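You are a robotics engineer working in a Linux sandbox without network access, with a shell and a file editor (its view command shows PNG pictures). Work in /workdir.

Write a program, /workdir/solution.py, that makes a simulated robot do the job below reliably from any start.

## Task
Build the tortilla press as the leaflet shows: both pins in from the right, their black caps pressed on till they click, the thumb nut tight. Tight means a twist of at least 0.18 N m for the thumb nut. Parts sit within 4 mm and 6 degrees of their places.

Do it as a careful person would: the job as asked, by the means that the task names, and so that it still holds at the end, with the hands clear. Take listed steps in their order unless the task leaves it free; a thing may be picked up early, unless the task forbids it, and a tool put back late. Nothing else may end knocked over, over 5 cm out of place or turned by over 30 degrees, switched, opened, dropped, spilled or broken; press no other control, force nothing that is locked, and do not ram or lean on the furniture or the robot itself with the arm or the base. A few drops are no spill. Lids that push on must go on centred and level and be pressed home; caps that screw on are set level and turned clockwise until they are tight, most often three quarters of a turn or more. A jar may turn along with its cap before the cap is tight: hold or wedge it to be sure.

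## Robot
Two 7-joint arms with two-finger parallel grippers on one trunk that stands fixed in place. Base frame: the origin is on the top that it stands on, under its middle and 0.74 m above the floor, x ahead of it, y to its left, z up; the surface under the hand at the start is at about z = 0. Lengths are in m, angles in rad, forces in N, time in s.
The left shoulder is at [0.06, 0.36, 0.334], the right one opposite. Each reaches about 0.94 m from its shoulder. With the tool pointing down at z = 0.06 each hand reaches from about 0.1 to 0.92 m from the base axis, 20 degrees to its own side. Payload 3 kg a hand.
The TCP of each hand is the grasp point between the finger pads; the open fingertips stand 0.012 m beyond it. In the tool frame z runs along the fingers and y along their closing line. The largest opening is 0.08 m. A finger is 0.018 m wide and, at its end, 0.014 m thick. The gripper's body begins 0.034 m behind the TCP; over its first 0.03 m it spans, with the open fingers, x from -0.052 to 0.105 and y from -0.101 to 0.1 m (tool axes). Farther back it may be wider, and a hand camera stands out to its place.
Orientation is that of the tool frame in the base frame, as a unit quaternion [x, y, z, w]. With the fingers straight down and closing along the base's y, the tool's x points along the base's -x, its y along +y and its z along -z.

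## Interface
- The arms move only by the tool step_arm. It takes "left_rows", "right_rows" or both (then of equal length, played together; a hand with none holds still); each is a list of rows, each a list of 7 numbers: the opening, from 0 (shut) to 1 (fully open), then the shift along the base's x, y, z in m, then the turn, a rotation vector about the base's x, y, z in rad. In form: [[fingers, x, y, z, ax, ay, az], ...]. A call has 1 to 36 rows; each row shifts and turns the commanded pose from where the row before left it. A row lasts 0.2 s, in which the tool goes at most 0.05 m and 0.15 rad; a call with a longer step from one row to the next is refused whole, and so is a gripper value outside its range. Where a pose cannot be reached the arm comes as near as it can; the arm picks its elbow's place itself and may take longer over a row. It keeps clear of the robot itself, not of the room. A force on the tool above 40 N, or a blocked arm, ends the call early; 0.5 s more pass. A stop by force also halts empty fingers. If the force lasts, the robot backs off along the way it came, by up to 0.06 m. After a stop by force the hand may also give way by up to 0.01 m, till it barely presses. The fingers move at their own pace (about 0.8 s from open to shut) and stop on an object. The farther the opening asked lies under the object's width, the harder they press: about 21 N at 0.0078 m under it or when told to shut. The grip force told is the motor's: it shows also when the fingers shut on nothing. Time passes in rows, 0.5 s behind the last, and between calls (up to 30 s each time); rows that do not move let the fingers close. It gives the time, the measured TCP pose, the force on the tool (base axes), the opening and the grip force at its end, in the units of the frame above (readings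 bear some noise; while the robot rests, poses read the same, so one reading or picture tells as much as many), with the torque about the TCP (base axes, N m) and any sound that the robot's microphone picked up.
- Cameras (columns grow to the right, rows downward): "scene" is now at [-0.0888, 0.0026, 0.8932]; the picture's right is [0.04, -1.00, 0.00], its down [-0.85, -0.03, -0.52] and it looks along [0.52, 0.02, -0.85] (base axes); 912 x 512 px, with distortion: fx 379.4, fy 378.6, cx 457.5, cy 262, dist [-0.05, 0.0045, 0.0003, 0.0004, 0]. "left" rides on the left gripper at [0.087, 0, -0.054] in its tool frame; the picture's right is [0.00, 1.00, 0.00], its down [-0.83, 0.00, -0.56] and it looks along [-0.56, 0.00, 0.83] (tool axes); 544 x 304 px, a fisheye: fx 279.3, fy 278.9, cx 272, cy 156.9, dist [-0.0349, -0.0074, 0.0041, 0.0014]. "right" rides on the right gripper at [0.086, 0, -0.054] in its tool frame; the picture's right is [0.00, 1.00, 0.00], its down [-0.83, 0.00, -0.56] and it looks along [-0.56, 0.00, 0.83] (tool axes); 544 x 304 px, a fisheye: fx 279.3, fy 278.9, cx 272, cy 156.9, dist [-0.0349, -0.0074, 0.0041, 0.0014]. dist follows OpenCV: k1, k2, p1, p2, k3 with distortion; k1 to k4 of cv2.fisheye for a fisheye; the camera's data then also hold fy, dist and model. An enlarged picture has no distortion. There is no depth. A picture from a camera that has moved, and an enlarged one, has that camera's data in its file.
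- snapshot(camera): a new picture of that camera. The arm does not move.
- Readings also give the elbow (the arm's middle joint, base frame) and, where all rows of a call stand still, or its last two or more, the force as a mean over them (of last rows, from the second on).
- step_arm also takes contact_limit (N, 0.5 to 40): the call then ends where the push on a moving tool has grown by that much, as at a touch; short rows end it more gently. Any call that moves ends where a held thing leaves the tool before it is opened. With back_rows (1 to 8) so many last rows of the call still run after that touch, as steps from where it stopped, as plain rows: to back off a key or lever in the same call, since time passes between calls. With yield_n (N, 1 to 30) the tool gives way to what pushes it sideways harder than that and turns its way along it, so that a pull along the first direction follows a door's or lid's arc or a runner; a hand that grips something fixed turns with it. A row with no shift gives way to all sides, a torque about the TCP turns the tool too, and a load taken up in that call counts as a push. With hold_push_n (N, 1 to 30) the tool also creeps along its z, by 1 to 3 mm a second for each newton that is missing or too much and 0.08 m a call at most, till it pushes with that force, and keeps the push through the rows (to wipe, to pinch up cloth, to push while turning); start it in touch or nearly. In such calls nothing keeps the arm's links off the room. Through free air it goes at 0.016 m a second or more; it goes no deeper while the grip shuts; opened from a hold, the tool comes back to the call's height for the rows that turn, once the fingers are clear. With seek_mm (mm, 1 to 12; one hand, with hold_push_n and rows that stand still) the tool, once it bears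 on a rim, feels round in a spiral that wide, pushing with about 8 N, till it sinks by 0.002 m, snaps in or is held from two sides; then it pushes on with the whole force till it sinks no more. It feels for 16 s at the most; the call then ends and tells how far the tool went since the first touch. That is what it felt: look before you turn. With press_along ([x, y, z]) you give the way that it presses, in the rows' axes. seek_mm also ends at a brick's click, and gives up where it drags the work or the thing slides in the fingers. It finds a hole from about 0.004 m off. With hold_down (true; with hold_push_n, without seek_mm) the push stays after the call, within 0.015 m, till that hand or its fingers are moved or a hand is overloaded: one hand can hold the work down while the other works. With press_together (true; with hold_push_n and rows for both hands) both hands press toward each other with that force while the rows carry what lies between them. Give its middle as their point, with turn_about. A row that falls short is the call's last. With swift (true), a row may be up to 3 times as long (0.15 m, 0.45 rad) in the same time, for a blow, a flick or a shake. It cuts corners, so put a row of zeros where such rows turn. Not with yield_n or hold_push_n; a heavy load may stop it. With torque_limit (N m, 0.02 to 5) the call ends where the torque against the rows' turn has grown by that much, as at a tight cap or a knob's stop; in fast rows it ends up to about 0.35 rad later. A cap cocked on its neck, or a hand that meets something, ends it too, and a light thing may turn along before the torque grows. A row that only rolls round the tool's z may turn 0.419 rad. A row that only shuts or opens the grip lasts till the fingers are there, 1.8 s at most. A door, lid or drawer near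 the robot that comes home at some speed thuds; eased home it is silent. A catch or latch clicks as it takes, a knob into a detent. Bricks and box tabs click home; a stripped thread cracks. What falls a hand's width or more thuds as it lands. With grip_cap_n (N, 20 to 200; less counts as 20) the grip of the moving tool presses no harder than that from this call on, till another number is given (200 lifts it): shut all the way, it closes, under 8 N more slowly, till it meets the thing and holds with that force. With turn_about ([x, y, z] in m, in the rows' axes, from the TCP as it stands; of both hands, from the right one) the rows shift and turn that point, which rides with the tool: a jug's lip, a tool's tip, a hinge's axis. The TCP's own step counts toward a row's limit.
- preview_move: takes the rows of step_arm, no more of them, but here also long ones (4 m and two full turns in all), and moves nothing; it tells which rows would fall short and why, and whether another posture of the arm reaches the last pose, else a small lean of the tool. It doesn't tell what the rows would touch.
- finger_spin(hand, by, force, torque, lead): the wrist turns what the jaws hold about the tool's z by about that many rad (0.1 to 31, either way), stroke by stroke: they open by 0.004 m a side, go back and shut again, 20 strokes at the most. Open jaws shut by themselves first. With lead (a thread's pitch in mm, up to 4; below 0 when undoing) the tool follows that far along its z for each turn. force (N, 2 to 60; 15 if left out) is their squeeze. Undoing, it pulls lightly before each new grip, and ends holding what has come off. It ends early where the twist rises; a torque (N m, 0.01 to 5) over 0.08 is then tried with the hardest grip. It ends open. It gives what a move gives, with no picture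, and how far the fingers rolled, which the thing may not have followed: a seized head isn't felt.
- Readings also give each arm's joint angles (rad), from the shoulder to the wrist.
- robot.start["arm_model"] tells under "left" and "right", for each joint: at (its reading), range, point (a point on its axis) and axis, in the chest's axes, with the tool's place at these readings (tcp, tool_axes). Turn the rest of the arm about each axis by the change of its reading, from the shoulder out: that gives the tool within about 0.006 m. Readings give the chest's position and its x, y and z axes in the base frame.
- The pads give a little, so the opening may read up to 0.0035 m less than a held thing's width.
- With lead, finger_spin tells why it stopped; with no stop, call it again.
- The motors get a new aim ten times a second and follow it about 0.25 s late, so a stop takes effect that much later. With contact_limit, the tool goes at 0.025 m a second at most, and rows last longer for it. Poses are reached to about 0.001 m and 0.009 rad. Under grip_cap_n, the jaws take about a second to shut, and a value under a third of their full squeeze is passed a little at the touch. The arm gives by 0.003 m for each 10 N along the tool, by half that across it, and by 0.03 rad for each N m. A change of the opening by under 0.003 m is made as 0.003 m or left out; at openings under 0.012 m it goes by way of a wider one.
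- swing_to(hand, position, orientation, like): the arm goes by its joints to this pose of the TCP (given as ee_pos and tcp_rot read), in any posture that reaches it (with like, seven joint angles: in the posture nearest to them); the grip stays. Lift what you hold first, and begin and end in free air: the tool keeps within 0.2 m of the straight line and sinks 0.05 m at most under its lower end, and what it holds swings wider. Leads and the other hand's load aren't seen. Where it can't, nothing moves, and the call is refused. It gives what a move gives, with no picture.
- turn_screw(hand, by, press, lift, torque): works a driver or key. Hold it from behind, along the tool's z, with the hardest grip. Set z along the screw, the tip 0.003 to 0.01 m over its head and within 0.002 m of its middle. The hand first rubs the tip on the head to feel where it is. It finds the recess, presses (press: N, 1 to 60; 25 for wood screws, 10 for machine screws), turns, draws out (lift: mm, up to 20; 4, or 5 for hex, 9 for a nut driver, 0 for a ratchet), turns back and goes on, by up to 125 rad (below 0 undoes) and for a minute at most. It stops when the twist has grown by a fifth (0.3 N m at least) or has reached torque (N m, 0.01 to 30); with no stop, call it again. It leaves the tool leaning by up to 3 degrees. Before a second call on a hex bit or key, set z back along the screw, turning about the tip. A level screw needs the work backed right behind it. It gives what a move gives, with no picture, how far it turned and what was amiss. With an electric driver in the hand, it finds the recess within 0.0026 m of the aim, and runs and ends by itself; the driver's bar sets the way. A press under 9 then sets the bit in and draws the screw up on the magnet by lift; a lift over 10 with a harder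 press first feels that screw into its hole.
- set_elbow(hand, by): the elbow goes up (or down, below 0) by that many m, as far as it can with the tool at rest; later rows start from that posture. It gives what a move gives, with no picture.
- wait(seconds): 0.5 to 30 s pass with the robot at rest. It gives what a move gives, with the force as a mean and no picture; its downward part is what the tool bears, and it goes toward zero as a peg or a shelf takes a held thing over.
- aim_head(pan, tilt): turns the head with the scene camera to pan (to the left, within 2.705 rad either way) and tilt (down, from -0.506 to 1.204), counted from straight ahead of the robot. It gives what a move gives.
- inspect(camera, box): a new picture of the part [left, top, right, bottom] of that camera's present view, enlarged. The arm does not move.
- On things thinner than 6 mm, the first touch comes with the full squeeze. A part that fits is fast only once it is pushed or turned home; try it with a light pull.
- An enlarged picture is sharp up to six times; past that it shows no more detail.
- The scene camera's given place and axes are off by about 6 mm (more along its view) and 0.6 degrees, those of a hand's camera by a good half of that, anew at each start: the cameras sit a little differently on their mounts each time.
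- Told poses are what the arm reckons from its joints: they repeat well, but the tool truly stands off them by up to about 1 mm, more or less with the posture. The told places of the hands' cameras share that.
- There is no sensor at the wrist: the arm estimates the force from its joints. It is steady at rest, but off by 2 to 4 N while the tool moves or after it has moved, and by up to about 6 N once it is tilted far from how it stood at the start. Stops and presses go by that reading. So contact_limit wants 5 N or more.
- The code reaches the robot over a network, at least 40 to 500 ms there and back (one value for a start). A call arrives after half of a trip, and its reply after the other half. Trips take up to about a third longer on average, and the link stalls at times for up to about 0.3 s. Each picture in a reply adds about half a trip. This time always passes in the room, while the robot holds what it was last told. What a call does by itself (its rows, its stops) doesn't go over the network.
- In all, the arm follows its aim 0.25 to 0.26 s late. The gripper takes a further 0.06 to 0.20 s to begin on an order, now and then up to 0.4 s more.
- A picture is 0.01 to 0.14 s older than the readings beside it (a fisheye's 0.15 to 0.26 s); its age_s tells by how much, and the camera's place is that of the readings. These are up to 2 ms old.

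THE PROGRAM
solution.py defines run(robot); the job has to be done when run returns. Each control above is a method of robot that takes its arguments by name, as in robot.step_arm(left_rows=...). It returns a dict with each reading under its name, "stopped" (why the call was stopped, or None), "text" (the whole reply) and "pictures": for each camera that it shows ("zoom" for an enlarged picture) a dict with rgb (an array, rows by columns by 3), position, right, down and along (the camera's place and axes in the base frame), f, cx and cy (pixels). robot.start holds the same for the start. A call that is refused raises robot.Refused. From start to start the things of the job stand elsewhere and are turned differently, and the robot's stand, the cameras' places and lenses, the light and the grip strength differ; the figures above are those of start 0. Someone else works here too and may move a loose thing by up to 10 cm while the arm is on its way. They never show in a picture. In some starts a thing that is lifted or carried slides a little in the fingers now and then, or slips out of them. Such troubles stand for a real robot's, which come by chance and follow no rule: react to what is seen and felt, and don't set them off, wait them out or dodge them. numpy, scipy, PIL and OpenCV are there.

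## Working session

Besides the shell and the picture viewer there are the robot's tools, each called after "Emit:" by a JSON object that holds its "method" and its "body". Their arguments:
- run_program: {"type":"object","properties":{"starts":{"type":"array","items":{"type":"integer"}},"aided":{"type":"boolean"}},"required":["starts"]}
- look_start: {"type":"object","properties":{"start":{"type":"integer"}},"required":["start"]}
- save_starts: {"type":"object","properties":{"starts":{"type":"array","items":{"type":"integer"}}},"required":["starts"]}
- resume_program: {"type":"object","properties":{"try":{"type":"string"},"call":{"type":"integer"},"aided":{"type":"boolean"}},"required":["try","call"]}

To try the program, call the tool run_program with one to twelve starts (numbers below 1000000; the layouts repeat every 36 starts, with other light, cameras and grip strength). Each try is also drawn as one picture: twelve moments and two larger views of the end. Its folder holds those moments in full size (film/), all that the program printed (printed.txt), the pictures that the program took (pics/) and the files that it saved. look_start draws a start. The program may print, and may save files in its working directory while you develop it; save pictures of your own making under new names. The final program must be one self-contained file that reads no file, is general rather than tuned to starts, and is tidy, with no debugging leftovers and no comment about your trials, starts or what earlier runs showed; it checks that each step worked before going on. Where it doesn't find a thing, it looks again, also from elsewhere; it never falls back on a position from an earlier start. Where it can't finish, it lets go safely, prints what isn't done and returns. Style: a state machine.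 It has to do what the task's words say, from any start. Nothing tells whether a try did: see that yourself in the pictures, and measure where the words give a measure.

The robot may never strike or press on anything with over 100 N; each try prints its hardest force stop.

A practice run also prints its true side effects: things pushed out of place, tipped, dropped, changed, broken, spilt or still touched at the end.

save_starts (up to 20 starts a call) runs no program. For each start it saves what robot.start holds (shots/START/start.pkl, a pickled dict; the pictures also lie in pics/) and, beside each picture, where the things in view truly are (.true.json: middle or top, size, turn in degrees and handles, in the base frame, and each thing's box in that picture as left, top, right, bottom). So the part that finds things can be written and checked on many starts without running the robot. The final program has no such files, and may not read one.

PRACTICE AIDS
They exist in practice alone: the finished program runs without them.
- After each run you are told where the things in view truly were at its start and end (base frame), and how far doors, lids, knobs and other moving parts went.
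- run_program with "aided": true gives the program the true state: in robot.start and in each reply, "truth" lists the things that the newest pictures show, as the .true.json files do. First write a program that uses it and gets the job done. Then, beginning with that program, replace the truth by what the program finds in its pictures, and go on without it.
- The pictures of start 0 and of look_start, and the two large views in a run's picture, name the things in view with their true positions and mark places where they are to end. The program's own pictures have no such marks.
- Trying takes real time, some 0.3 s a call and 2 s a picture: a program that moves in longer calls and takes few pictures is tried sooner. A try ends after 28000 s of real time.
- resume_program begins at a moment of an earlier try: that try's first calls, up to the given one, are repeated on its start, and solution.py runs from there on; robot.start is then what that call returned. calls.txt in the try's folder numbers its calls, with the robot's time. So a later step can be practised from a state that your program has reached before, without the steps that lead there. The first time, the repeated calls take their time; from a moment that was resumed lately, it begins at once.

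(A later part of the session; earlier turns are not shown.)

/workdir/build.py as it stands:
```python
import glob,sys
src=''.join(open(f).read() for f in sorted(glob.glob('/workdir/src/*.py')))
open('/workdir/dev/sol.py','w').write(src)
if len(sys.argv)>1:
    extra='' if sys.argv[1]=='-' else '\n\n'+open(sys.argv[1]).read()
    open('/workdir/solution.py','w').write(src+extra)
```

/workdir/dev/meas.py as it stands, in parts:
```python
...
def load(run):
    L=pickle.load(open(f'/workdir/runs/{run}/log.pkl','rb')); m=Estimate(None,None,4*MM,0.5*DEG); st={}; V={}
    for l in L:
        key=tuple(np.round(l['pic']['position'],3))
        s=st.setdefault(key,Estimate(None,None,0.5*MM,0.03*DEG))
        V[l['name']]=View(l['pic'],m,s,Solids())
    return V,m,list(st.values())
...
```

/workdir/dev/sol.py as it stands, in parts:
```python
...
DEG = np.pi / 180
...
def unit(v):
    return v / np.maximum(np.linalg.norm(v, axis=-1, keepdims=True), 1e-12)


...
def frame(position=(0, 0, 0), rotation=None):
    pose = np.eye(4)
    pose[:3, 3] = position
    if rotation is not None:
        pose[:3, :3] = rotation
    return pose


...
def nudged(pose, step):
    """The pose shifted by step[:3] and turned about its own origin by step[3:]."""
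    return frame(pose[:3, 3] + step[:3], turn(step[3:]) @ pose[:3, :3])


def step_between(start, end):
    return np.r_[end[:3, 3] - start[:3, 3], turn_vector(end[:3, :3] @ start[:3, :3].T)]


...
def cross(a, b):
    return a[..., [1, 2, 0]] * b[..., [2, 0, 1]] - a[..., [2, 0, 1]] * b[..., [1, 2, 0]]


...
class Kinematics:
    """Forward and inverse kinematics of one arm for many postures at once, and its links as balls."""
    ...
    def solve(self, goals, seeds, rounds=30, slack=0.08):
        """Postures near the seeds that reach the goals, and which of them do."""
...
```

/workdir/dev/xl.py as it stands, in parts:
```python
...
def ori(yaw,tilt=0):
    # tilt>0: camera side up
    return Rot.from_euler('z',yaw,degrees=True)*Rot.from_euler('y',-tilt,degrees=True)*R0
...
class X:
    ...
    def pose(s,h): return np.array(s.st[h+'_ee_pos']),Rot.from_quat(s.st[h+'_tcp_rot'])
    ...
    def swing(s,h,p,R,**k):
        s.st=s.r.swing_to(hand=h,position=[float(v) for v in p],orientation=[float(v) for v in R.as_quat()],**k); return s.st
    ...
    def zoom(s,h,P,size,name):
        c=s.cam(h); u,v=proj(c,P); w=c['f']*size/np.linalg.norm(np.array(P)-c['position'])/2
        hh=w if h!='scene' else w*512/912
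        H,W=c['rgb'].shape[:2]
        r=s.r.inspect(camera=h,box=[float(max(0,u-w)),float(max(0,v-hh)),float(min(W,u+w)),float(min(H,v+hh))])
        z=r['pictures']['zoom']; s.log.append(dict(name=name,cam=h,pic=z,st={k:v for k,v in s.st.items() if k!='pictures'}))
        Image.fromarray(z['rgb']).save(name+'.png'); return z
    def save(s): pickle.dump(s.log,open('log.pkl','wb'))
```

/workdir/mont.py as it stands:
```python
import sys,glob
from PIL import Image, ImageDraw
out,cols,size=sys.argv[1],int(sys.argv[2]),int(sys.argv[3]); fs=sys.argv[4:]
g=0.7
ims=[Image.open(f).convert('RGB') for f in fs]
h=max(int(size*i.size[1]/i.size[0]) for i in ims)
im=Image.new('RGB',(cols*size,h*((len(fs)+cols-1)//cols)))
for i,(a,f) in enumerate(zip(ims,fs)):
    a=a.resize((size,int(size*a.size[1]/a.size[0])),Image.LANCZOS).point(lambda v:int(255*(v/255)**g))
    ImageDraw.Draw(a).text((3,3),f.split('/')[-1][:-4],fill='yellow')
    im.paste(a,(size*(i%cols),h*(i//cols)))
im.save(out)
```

View /workdir/v/leaf1.png

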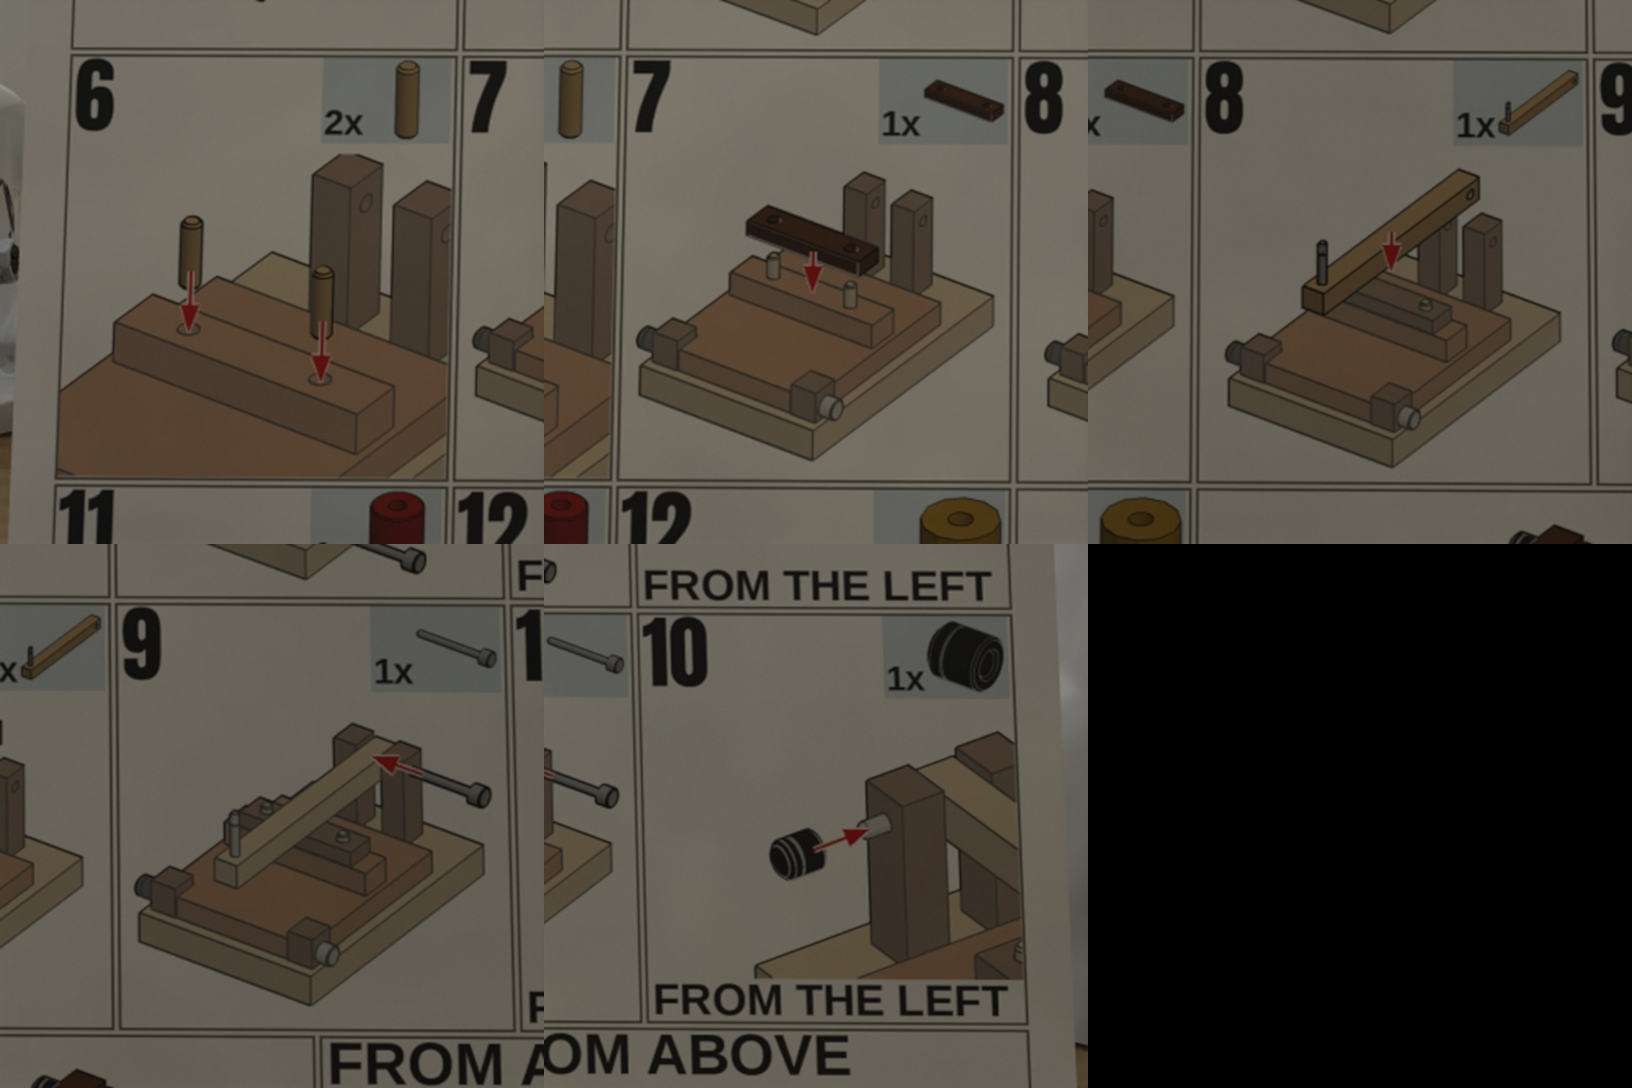

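```bash
cd /workdir; python3 mont.py v/a.png 4 420 runs/007_start2/0[0-6]_h*.png runs/007_start2/07_front.png runs/007_start2/0[02]_f*.png runs/007_start2/09_front0.3.png runs/007_start2/08_front1.png; python3 -c "
import pickle
S=pickle.load(open('shots/0/start.pkl','rb'))
for k,v in S.items():
    if k not in('pictures',): print(k,v)
"
```

```text
stopped None
text t: 0.0
left_ee_pos: [0.4854, 0.4036, 0.3352]
left_tcp_rot: [0.001, 1.0, 0.0, 0.0]
left_ft_force: [0.0, 0.0, 0.0]
left_wrist_torque: [0.0, 0.0, 0.0]
left_gripper_width: 0.08
left_grasp_force: 0.0
left_joint angles: [-0.105, -0.363, 0.003, 2.447, 0.002, 1.059, -0.103]
left_elbow: [0.0249, 0.3559, 0.6588]
right_ee_pos: [0.5543, -0.0786, 0.3397]
right_tcp_rot: [0.001, 1.0, 0.0, 0.0]
right_ft_force: [0.0, 0.0, 0.0]
right_wrist_torque: [0.0, 0.0, 0.0]
right_gripper_width: 0.08
right_grasp_force: 0.1
right_joint angles: [0.436, 0.058, 0.082, 1.977, -0.003, 1.107, 0.522]
right_elbow: [0.1482, -0.3111, 0.6448]
chest position: [-0.0001, 0.0001, 0.334]
chest axes: [[1.0, 0.0004, 0.0], [-0.0004, 1.0, 0.0], [0.0, 0.0, 1.0]]
head pan, tilt: [0.037, 1.023]
t 0.0
left_ee_pos [0.4854, 0.4036, 0.3352]
left_tcp_rot [0.001, 1.0, 0.0, 0.0]
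left_ft_force [0.0, 0.0, 0.0]
left_wrist_torque [0.0, 0.0, 0.0]
left_gripper_width 0.08
left_grasp_force 0.0
left_joint angles [-0.105, -0.363, 0.003, 2.447, 0.002, 1.059, -0.103]
left_elbow [0.0249, 0.3559, 0.6588]
right_ee_pos [0.5543, -0.0786, 0.3397]
right_tcp_rot [0.001, 1.0, 0.0, 0.0]
right_ft_force [0.0, 0.0, 0.0]
right_wrist_torque [0.0, 0.0, 0.0]
right_gripper_width 0.08
right_grasp_force 0.1
right_joint angles [0.436, 0.058, 0.082, 1.977, -0.003, 1.107, 0.522]
right_elbow [0.1482, -0.3111, 0.6448]
chest position [-0.0001, 0.0001, 0.334]
chest axes [[1.0, 0.0004, 0.0], [-0.0004, 1.0, 0.0], [0.0, 0.0, 1.0]]
head pan, tilt [0.037, 1.023]
arm_model {'left': {'at': [-0.10524, -0.36355, 0.00384, 2.4466, 0.0014, 1.05872, -0.10385], 'range': [[-2.86234, 2.86234], [-1.72788, 1.72788], [-2.86234, 2.86234], [0.10472, 3.03687], [-2.86234, 2.86234], [-0.57596, 3.12414], [-3.64774, 2.07694]], 'point': [[0.06, 0.36, 0.0], [0.06, 0.36, 0.0], [-0.0517, 0.3482, 0.2954], [0.025, 0.356, 0.3247], [0.3982, 0.3942, 0.2084], [0.3982, 0.3942, 0.2084], [0.4857, 0.4032, 0.1014]], 'axis': [[0.0, 0.0, -1.0], [-0.105, 0.9945, 0.0], [0.3536, 0.0373, -0.9347], [-0.1015, 0.9948, 0.0014], [-0.867, -0.0891, 0.4902], [-0.1021, 0.9948, 0.0002], [0.0003, -0.0002, 1.0]], 'slides': [False, False, False, False, False, False, False], 'tcp': [0.4857, 0.4032, 0.0014], 'tool_axes': [[-1.0, 0.0015, 0.0003], [0.0015, 1.0, 0.0002], [-0.0003, 0.0002, -1.0]]}, 'right': {'at': [0.43616, 0.05794, 0.08221, 1.97693, -0.00419, 1.10724, 0.52133], 'range': [[-2.86234, 2.86234], [-1.72788, 1.72788], [-2.86234, 2.86234], [0.10472, 3.03687], [-2.86234, 2.86234], [-0.57596, 3.12414], [-3.64774, 2.07694]], 'point': [[0.06, -0.36, 0.0], [0.06, -0.36, 0.0], [0.0766, -0.3523, 0.3155], [0.1481, -0.3115, 0.3107], [0.4783, -0.1227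, 0.2127], [0.4783, -0.1227, 0.2127], [0.5546, -0.0789, 0.1057]], 'axis': [[0.0, 0.0, 1.0], [-0.4224, 0.9064, 0.0], [0.0525, 0.0245, 0.9983], [-0.4953, 0.8687, 0.0048], [0.7759, 0.4448, -0.4474], [-0.4969, 0.8678, 0.0009], [-0.0007, 0.0007, -1.0]], 'slides': [False, False, False, False, False, False, False], 'tcp': [0.5545, -0.0788, 0.0057], 'tool_axes': [[-1.0, 0.0013, 0.0007], [0.0013, 1.0, 0.0007], [-0.0007, 0.0007, -1.0]]}}
```

View /workdir/v/a.png

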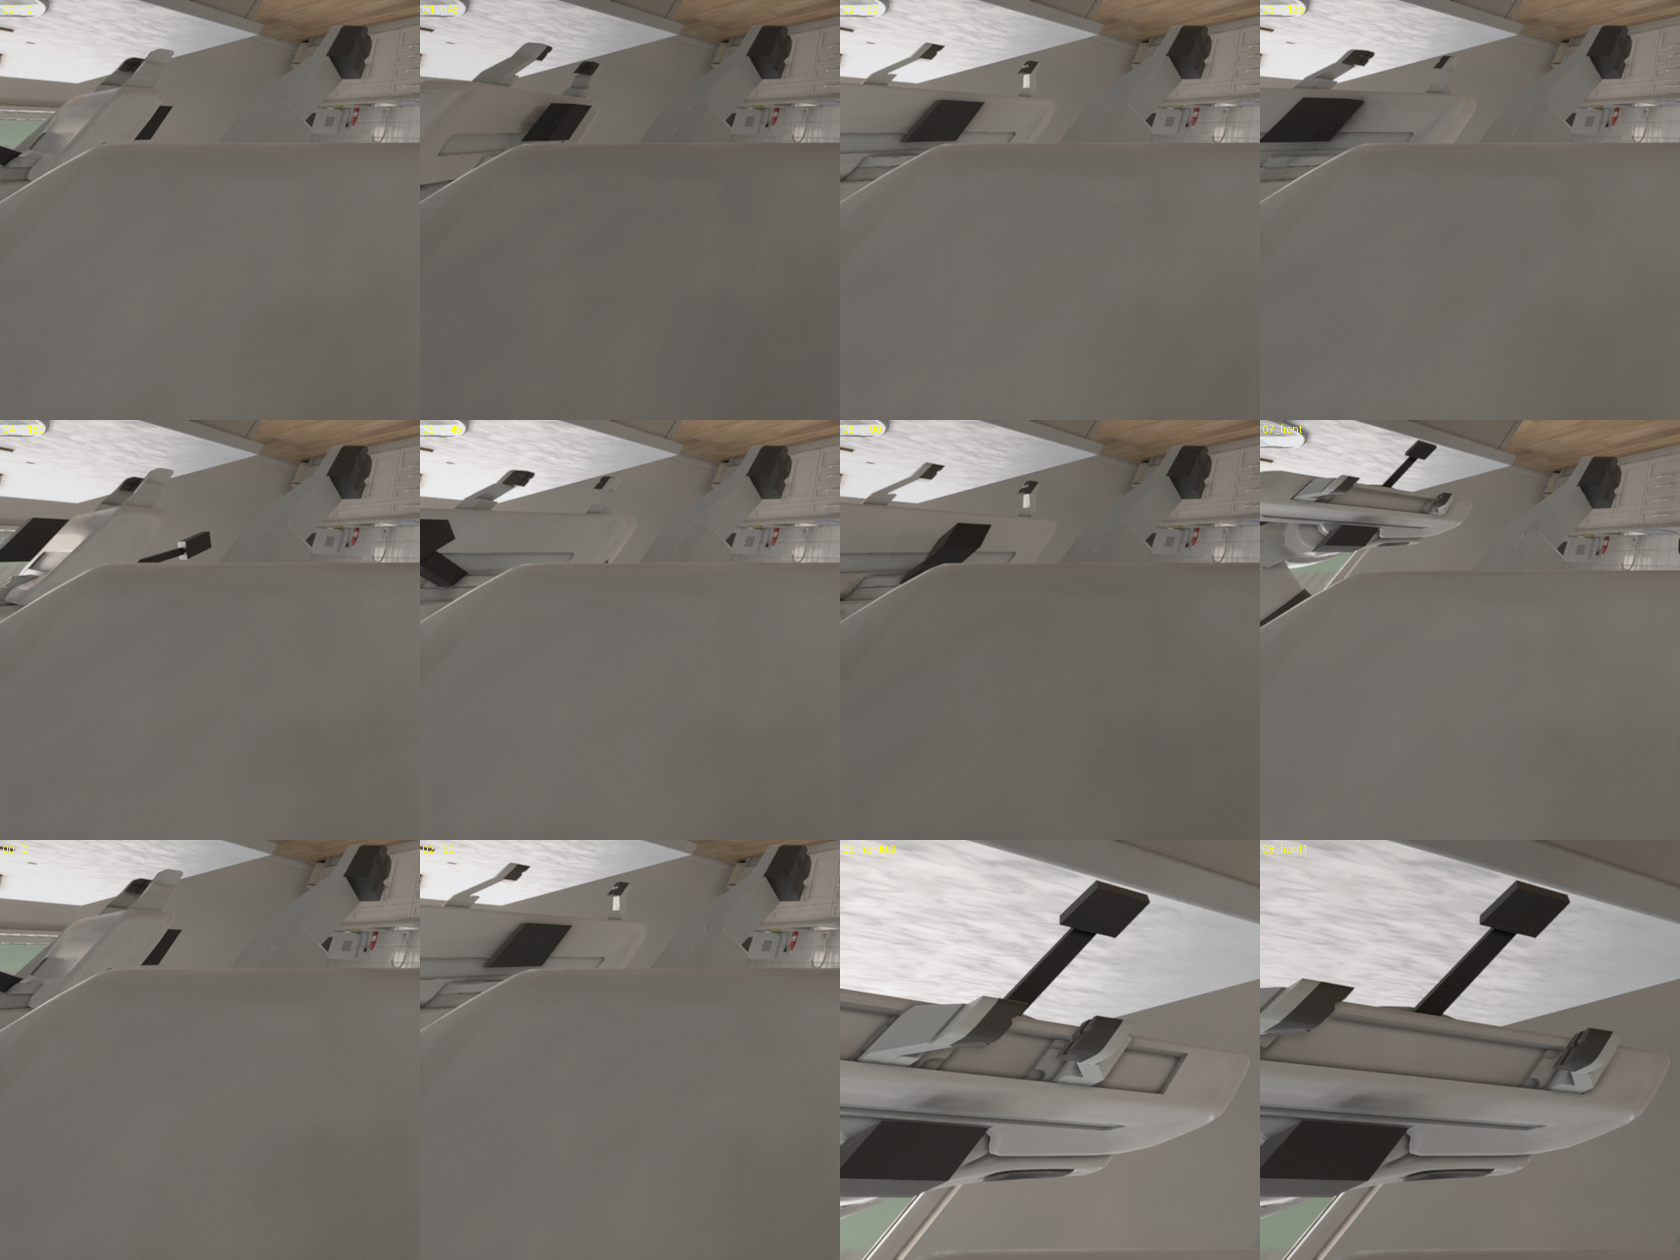

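```bash
cd /workdir; mkdir -p exp; cat > exp/e1.py <<'EOF'
import sys,os,time,pickle; sys.path.insert(0,'/workdir/dev')
import xl
from xl import Rot, ori
np.set_printoptions(precision=3,suppress=True,linewidth=160)
def run(robot):
    x=xl.X(robot); S=int(os.getcwd().split('start')[-1]); t0=time.time(); h='right'
    K=Kinematics(robot.start['arm_model'][h],frame(robot.start['chest position'],np.array(robot.start['chest axes']).T))
    def T(): p,R=x.pose(h); return frame(p,R.as_matrix())
    def rows(r,**k):
        t=x.st['t']; x.st=robot.step_arm(right_rows=[[float(v) for v in q] for q in r],**k); return x.st['t']-t
    if S==2:
        c=robot.start['pictures']['scene']; P=np.array([0.42,-0.05,0.36]); v=unit(P-c['position']); r=unit(np.cross(v,Z)); d=np.cross(v,r)
        k=0
        for name,(a,b,cc) in dict(side=(np.cross(v,-r),v,-r),side2=(np.cross(-v,-r),-v,-r),back=(v,np.cross(-r,v),-r),cam=(-v,np.cross(-r,-v),-r),down=(np.cross(v,d),v,d)).items():
            R=np.array([a,b,cc]).T
            try: x.swing(h,P,Rot.from_matrix(R))
            except robot.Refused as e: print(name,e); continue
            x.zoom('scene',P-cc*0.1,0.5,f'{k:02d}_{name}'); x.zoom('scene',P-cc*0.04,0.3,f'{k:02d}_{name}z'); k+=1
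        x.swing(h,[0.45,-0.2,0.25],ori(0))
        x.save()
    if S==4:
        x.swing(h,[0.5,-0.2,0.25],ori(0)); want=frame([0.5,-0.2,0.25],ori(0).as_matrix())
        print('swing err',step_between(want,T())*[1e3,1e3,1e3,57.3,57.3,57.3],x.st['text'][:1500])
        def test(step,n=1,**k):
            nonlocal want
            step=np.array(step,float)*[1e-3,1e-3,1e-3,DEG,DEG,DEG]; a=T(); want=nudged(want,step)
            dt=rows([[1,*(step/n)]]*n,**k)
            u=np.array([1e3,1e3,1e3,57.3,57.3,57.3])
            print('cmd',step*u,'got',(step_between(a,T())*u).round(2),'err',(step_between(want,T())*u).round(2),'F',x.st[h+'_ft_force'],'dt %.1f'%dt)
        test([0]*6); test([0]*6,5)
        for ax in range(3):
            for s in (0.2,0.2,0.5,1,2,-0.2,-0.2,-0.5,-1,-2,20,-20):
                q=np.zeros(6); q[ax]=s; test(q)
        for ax in range(3,6):
            for s in (0.2,0.5,2,-0.2,-0.5,-2):
                q=np.zeros(6); q[ax]=s; test(q)
        test([0,0,-60,0,0,0],3); test([0,0,-10,0,0,0],4,contact_limit=6); test([0,0,70,0,0,0],3)
    if S==5:
        P=frame([0.5,-0.15,0.25],ori(0).as_matrix())
        for j3 in (0,0.7,-0.7):
            seed=np.array(x.st[h+'_joint angles']); seed[2]=j3; seed[0]=0.45-j3*0.9
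            q,ok=K.solve(P,seed); t=x.st['t']
            x.swing(h,P[:3,3],ori(0),like=[float(v) for v in q[0]]); print('like',q[0],ok,'got',x.st[h+'_joint angles'],'dt',x.st['t']-t)
            for step,n in (([0,0,0,0,0,0],3),([0,0,-.005,0,0,0],1),([0,0,-.06,0,0,0],3),([0,0,.065,0,0,0],10),([0.1,0,0,0,0,0],4),([0,0,0,0,0,1.0],7),([-.1,0,0,0,0,-1.0],7),([0,0,0,.6,0,0],5),([0,0,0,-.6,0,0],5)):
                q=np.array(x.st[h+'_joint angles']); a=T(); step=np.array(step)
                for f in np.linspace(0,1,11)[1:]: q=K.solve(nudged(a,step*f),q)[0][0]
                dt=rows([[1,*(step/n)]]*n); print(step,'mine',q,'got',np.array(x.st[h+'_joint angles']),'dt %.1f'%dt)
        for d in (0.005,0.03,0.1,0.2):
            t=x.st['t']; P=frame([0.5,-0.15-d,0.25],ori(0).as_matrix()); q,ok=K.solve(P,x.st[h+'_joint angles']); dq=np.abs(q[0]-x.st[h+'_joint angles']).max()
            x.swing(h,P[:3,3],ori(0),like=[float(v) for v in q[0]]); print(d,dq,'dt',x.st['t']-t,step_between(P,T())*1e3)
        for a in (30,100,-60):
            t=x.st['t']; P=frame([0.5,-0.3,0.25],ori(a).as_matrix()); q,ok=K.solve(P,x.st[h+'_joint angles']); dq=np.abs(q[0]-x.st[h+'_joint angles']).max()
            x.swing(h,P[:3,3],ori(a),like=[float(v) for v in q[0]]); print(a,dq,'dt',x.st['t']-t,step_between(P,T())*1e3,x.st['text'][:200])
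    print('real',time.time()-t0)
EOF
python3 build.py exp/e1.py
```

```text
(no output)
```

Emit:
{"method": "run_program", "body": {"starts": [2,4,5]}}

```text
start 2: the program ran to its end; ended at 29 s after 16 calls; force stops 0; side effects: none; picture: runs/008_start2/film.png
truly, at the start (base frame, m): short post middle [0.64, -0.148, 0.029], turned -14.0 degrees; tall post middle [0.585, -0.211, 0.058], turned 92.0 degrees; short post middle [0.645, -0.318, 0.029], turned 10.0 degrees; tall post middle [0.583, -0.151, 0.058], turned 92.0 degrees; press plate middle [0.432, -0.268, 0.027], turned -174.0 degrees; dowel middle [0.333, 0.186, 0.024], turned 67.0 degrees; dowel middle [0.297, 0.357, 0.018], turned -55.0 degrees; pressure block middle [0.435, 0.254, 0.013], turned 90.0 degrees; press lever middle [0.5, 0.29, 0.038], turned -180.0 degrees; red grip middle [0.344, 0.266, 0.021], turned -25.0 degrees; long pin middle [0.62, 0.288, 0.022], turned 78.0 degrees; short pin middle [0.565, 0.256, 0.022], turned 87.0 degrees; thumb nut middle [0.314, 0.432, 0.009], turned -75.0 degrees; pin cap middle [0.645, -0.279, 0.015], turned 92.0 degrees; pin cap middle [0.608, -0.09, 0.009], turned 10.0 degrees; pin board middle [0.49, 0.284, 0.012], turned 90.0 degrees
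truly, at the end (base frame, m): short post middle [0.64, -0.148, 0.029], turned -14.0 degrees; tall post middle [0.585, -0.211, 0.058], turned 92.0 degrees; short post middle [0.645, -0.318, 0.029], turned 10.0 degrees; tall post middle [0.583, -0.151, 0.058], turned 92.0 degrees; press plate middle [0.432, -0.268, 0.027], turned -174.0 degrees; dowel middle [0.333, 0.186, 0.024], turned 67.0 degrees; dowel middle [0.297, 0.357, 0.018], turned -55.0 degrees; pressure block middle [0.435, 0.254, 0.013], turned 90.0 degrees; press lever middle [0.5, 0.29, 0.038], turned -180.0 degrees; red grip middle [0.344, 0.266, 0.021], turned -25.0 degrees; long pin middle [0.62, 0.288, 0.022], turned 78.0 degrees; short pin middle [0.565, 0.256, 0.022], turned 87.0 degrees; thumb nut middle [0.314, 0.432, 0.009], turned -75.0 degrees; pin cap middle [0.645, -0.279, 0.015], turned 92.0 degrees; pin cap middle [0.608, -0.09, 0.009], turned 10.0 degrees; post board middle [0.506, -0.244, 0.013], turned 92.0 degrees
real 27.491404056549072

start 4: the program ran to its end; ended at 51 s after 60 calls; force stops 0; side effects: none; picture: runs/008_start4/film.png
truly, at the start (base frame, m): short post middle [0.649, -0.151, 0.029], turned 116.0 degrees; tall post middle [0.577, -0.222, 0.058], turned 89.0 degrees; short post middle [0.631, -0.292, 0.029], turned -52.0 degrees; tall post middle [0.579, -0.162, 0.058], turned 89.0 degrees; press plate middle [0.424, -0.34, 0.027], turned -143.0 degrees; dowel middle [0.339, 0.279, 0.024], turned -128.0 degrees; dowel middle [0.328, 0.221, 0.024], turned 34.0 degrees; pressure block middle [0.429, 0.197, 0.013], turned -58.0 degrees; press lever middle [0.5, 0.29, 0.038], turned -180.0 degrees; red grip middle [0.44,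 0.278, 0.021], turned -3.0 degrees; long pin middle [0.62, 0.288, 0.022], turned 75.0 degrees; short pin middle [0.565, 0.256, 0.022], turned 86.0 degrees; thumb nut middle [0.369, 0.431, 0.01], turned 7.0 degrees; pin cap middle [0.652, -0.337, 0.015], turned -67.0 degrees; pin cap middle [0.65, -0.212, 0.015], turned -47.0 degrees; press base middle [0.48, 0.024, 0.016], turned 90.0 degrees
truly, at the end (base frame, m): short post middle [0.649, -0.151, 0.029], turned 116.0 degrees; tall post middle [0.577, -0.222, 0.058], turned 89.0 degrees; short post middle [0.631, -0.292, 0.029], turned -52.0 degrees; tall post middle [0.579, -0.162, 0.058], turned 89.0 degrees; press plate middle [0.424, -0.34, 0.027], turned -143.0 degrees; dowel middle [0.339, 0.279, 0.024], turned -128.0 degrees; dowel middle [0.328, 0.221, 0.024], turned 34.0 degrees; pressure block middle [0.429, 0.197, 0.013], turned -58.0 degrees; press lever middle [0.5, 0.29, 0.038], turned -180.0 degrees; red grip middle [0.44, 0.278, 0.021], turned -3.0 degrees; long pin middle [0.62, 0.288, 0.022], turned 75.0 degrees; short pin middle [0.565, 0.256, 0.022], turned 86.0 degrees; thumb nut middle [0.369, 0.431, 0.01], turned 7.0 degrees; pin cap middle [0.652, -0.337, 0.015], turned -67.0 degrees; pin cap middle [0.65, -0.212, 0.015], turned -47.0 degrees; post board middle [0.496, -0.25, 0.013], turned 89.0 degrees
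.1  -0.11  0.   -0.  ] err [ 0.2   0.1  -0.2   0.14 -0.11 -0.  ] F [-1.7, 0.4, 1.9] dt 0.8
cmd [ 0.   0.   0.  -0.5  0.   0. ] got [ 0.    0.1   0.   -0.57  0.   -0.  ] err [ 0.2   0.2  -0.2   0.06 -0.11 -0.  ] F [-2.5, 0.3, 0.9] dt 0.9
cmd [ 0.  0.  0. -2.  0.  0.] got [ 0.1  -1.1   0.3  -2.06  0.23 -0.11] err [ 0.3  -0.9   0.1  -0.    0.11 -0.11] F [-0.5, 1.0, -0.1] dt 0.7
cmd [0.  0.  0.  0.  0.2 0. ] got [ 0.1   0.5   0.4   0.   -0.11  0.11] err [ 0.4 -0.4  0.5 -0.  -0.2 -0. ] F [-0.3, 1.4, 0.2] dt 0.8
cmd [0.  0.  0.  0.  0.5 0. ] got [0.2  0.   0.   0.   0.57 0.  ] err [ 0.6  -0.4   0.5  -0.   -0.13  0.  ] F [0.0, 0.5, -0.5] dt 0.8
cmd [0. 0. 0. 0. 2. 0.] got [-0.6   0.3  -1.1   0.23  2.18 -0.  ] err [ 0.   -0.1  -0.6   0.23  0.05 -0.01] F [-1.8, -0.1, 2.1] dt 0.8
cmd [ 0.   0.   0.   0.  -0.2  0. ] got [-0.1  0.2  0.8  0.   0.   0. ] err [-0.1   0.1   0.2   0.23  0.25 -0.  ] F [-1.8, 0.4, 1.0] dt 0.9
cmd [ 0.   0.   0.   0.  -0.5  0. ] got [-0.1   0.    0.1  -0.   -0.69 -0.  ] err [-0.2   0.1   0.3   0.23  0.06 -0.  ] F [-1.6, 0.3, 0.9] dt 0.8
cmd [ 0.  0.  0.  0. -2.  0.] got [-0.3   0.   -0.2  -0.23 -2.29 -0.  ] err [-0.5   0.1   0.1  -0.   -0.23 -0.  ] F [0.5, 0.5, 0.6] dt 0.8
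cmd [0.  0.  0.  0.  0.  0.2] got [0.  0.  0.2 0.  0.  0. ] err [-0.5   0.1   0.3   0.   -0.23 -0.2 ] F [0.5, 0.6, 0.6] dt 0.8
cmd [0.  0.  0.  0.  0.  0.5] got [ 0.    0.   -0.1  -0.    0.    0.46] err [-0.5   0.1   0.2   0.   -0.23 -0.24] F [-0.3, 0.4, 1.0] dt 0.8
cmd [0. 0. 0. 0. 0. 2.] got [ 0.    0.   -0.1  -0.   -0.    2.29] err [-0.5   0.1   0.1   0.01 -0.23  0.05] F [-0.8, -0.1, 0.5] dt 0.8
cmd [ 0.   0.   0.   0.   0.  -0.2] got [ 0.    0.    0.    0.   -0.   -0.11] err [-0.5   0.1   0.1   0.   -0.23  0.14] F [-0.7, 0.0, 0.5] dt 0.8
cmd [ 0.   0.   0.   0.   0.  -0.5] got [ 0.   -0.1   0.    0.    0.   -0.57] err [-0.5   0.    0.1   0.   -0.23  0.06] F [-0.7, 0.0, 0.7] dt 0.8
cmd [ 0.  0.  0.  0.  0. -2.] got [ 0.    0.   -0.1   0.    0.   -2.06] err [-0.5   0.    0.   -0.   -0.23  0.  ] F [-0.4, 0.2, 0.0] dt 0.8
cmd [  0.   0. -60.   0.   0.   0.] got [  0.5    0.   -60.5   -0.     0.11   0.11] err [ 0.    0.   -0.5  -0.   -0.11  0.11] F [-1.2, -0.5, 1.8] dt 1.2
cmd [  0.   0. -10.   0.   0.   0.] got [ 0.2   0.   -9.7   0.   -0.11 -0.  ] err [ 0.2   0.   -0.2  -0.   -0.23  0.11] F [-1.8, -0.1, 3.3] dt 1.4
cmd [ 0.  0. 70.  0.  0.  0.] got [-0.6  0.  70.6  0.   0.   0. ] err [-0.4   0.    0.4  -0.   -0.23  0.11] F [-0.9, -0.4, -1.2] dt 1.2
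real 28.156391859054565

start 5: the program ran to its end; ended at 67 s after 37 calls; force stops 0; side effects: none; picture: runs/008_start5/film.png
truly, at the start (base frame, m): short post middle [0.622, -0.363, 0.019], turned 83.0 degrees; tall post middle [0.573, -0.238, 0.058], turned 87.0 degrees; short post middle [0.662, -0.144, 0.029], turned 85.0 degrees; tall post middle [0.576, -0.178, 0.058], turned 87.0 degrees; press plate middle [0.43, -0.259, 0.027], turned 87.0 degrees; dowel middle [0.285, 0.265, 0.018], turned -30.0 degrees; dowel middle [0.367, 0.155, 0.024], turned -17.0 degrees; pressure block middle [0.446, 0.203, 0.013], turned 77.0 degrees; press lever middle [0.5, 0.29, 0.038], turned -180.0 degrees; red grip middle [0.337, 0.369, 0.021], turned -9.0 degrees; long pin middle [0.62, 0.288, 0.022], turned 68.0 degrees; short pin middle [0.565, 0.256, 0.022], turned 85.0 degrees; thumb nut middle [0.286, 0.449, 0.006], turned -42.0 degrees; pin cap middle [0.67, -0.355, 0.009], turned 90.0 degrees; pin cap middle [0.627, -0.199, 0.015], turned -100.0 degrees; post board middle [0.491, -0.263, 0.013], turned 87.0 degrees
truly, at the end (base frame, m): short post middle [0.622, -0.363, 0.019], turned 83.0 degrees; tall post middle [0.573, -0.238, 0.058], turned 87.0 degrees; short post middle [0.662, -0.144, 0.029], turned 85.0 degrees; tall post middle [0.576, -0.178, 0.058], turned 87.0 degrees; press plate middle [0.43, -0.259, 0.027], turned 87.0 degrees; dowel middle [0.285, 0.265, 0.018], turned -30.0 degrees; dowel middle [0.367, 0.155, 0.024], turned -17.0 degrees; pressure block middle [0.446, 0.203, 0.013], turned 77.0 degrees; press lever middle [0.5, 0.29, 0.038], turned -180.0 degrees; red grip middle [0.337, 0.369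, 0.021], turned -9.0 degrees; long pin middle [0.62, 0.288, 0.022], turned 68.0 degrees; short pin middle [0.565, 0.256, 0.022], turned 85.0 degrees; thumb nut middle [0.286, 0.449, 0.006], turned -42.0 degrees; pin cap middle [0.67, -0.355, 0.009], turned 90.0 degrees; pin cap middle [0.627, -0.199, 0.015], turned -100.0 degrees; post board middle [0.491, -0.263, 0.013], turned 87.0 degrees
0014
[0 0 0 0 0 0] mine [ 1.037 -0.085 -0.59   2.38  -0.064  0.833  0.492] got [ 1.037 -0.084 -0.588  2.381 -0.063  0.831  0.49 ] dt 1.4
[ 0.     0.    -0.005  0.     0.     0.   ] mine [ 1.037 -0.075 -0.59   2.386 -0.057  0.819  0.487] got [ 1.037 -0.073 -0.588  2.384 -0.054  0.819  0.485] dt 1.0
[ 0.    0.   -0.06  0.    0.    0.  ] mine [ 1.038  0.065 -0.589  2.429  0.058  0.66   0.404] got [ 1.023  0.063 -0.576  2.429  0.058  0.66   0.401] dt 1.3
[0.    0.    0.065 0.    0.    0.   ] mine [ 1.023 -0.084 -0.577  2.381 -0.062  0.832  0.49 ] got [ 1.009 -0.082 -0.56   2.381 -0.059  0.831  0.489] dt 2.8
[0.1 0.  0.  0.  0.  0. ] mine [ 0.939  0.218 -0.59   2.055  0.153  0.91   0.265] got [ 0.981  0.227 -0.635  2.049  0.171  0.918  0.253] dt 1.5
[0. 0. 0. 0. 0. 1.] mine [ 0.88   0.212 -0.528  2.051  0.135  0.914 -0.721] got [ 0.85   0.208 -0.497  2.053  0.122  0.909 -0.719] dt 2.2
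[-0.1  0.   0.   0.   0.  -1. ] mine [ 0.962 -0.079 -0.515  2.38  -0.054  0.833  0.478] got [ 0.927 -0.079 -0.478  2.379 -0.051  0.833  0.485] dt 2.2
[0.  0.  0.  0.6 0.  0. ] mine [ 1.004 -0.136 -0.677  2.49   0.781  0.713 -0.268] got [ 1.068 -0.143 -0.742  2.491  0.775  0.705 -0.269] dt 1.7
[ 0.   0.   0.  -0.6  0.   0. ] mine [ 0.974 -0.082 -0.526  2.381 -0.051  0.831  0.482] got [ 0.953 -0.08  -0.504  2.381 -0.058  0.831  0.49 ] dt 1.8
0.005 0.011084737568613778 dt 1.0 [-0.3 -0.1 -0.2  0.  -2.  -2. ]
0.03 0.03241250335561502 dt 1.1000000000000014 [-0.2 -0.4  0.   0.  -2.  -2. ]
0.1 0.09173066032066102 dt 1.2999999999999972 [ 0.  -0.1  0.   0.  -2.  -2. ]
0.2 0.16076443848957464 dt 1.3000000000000043 [-0.5  0.  -0.5  0.  -2.  -2. ]
30 0.4186560072507136 dt 1.5 [ 0.    -0.1    0.    -3.345 -2.966  2.242] t: 60.2
left_ee_pos: [0.5881, 0.3306, 0.3127]
left_tcp_rot: [-0.001, 1.0, 0.0, 0.0]
left_ft_force: [-0.9, -0.6, 0.0]
left_wrist_torque: [0.14, -0.07, -0.1]
left_gripper_width: 0.08
left_grasp_force: 0
100 1.1622690417589339 dt 2.5999999999999943 [ 0.    -0.2    0.    -1.285 -1.532 -0.382] t: 62.8
left_ee_pos: [0.5881, 0.3304, 0.3127]
left_tcp_rot: [0.0, 1.0, 0.0, 0.0]
left_ft_force: [-1.0, -0.5, 0.0]
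left_wrist_torque: [0.13, -0.08, -0.1]
left_gripper_width: 0.08
left_grasp_force: 0.0

-60 2.6822196131617866 dt 4.5 [ 0.    -0.4    0.1   -1.731  1.    -1.757] t: 67.3
left_ee_pos: [0.5881, 0.3304, 0.3128]
left_tcp_rot: [0.0, 1.0, 0.0, 0.0]
left_ft_force: [-0.5, -0.5, 0.3]
left_wrist_torque: [0.2, -0.01, -0.12]
left_gripper_width: 0.08
left_grasp_force: 0.0

real 35.00664019584656
```

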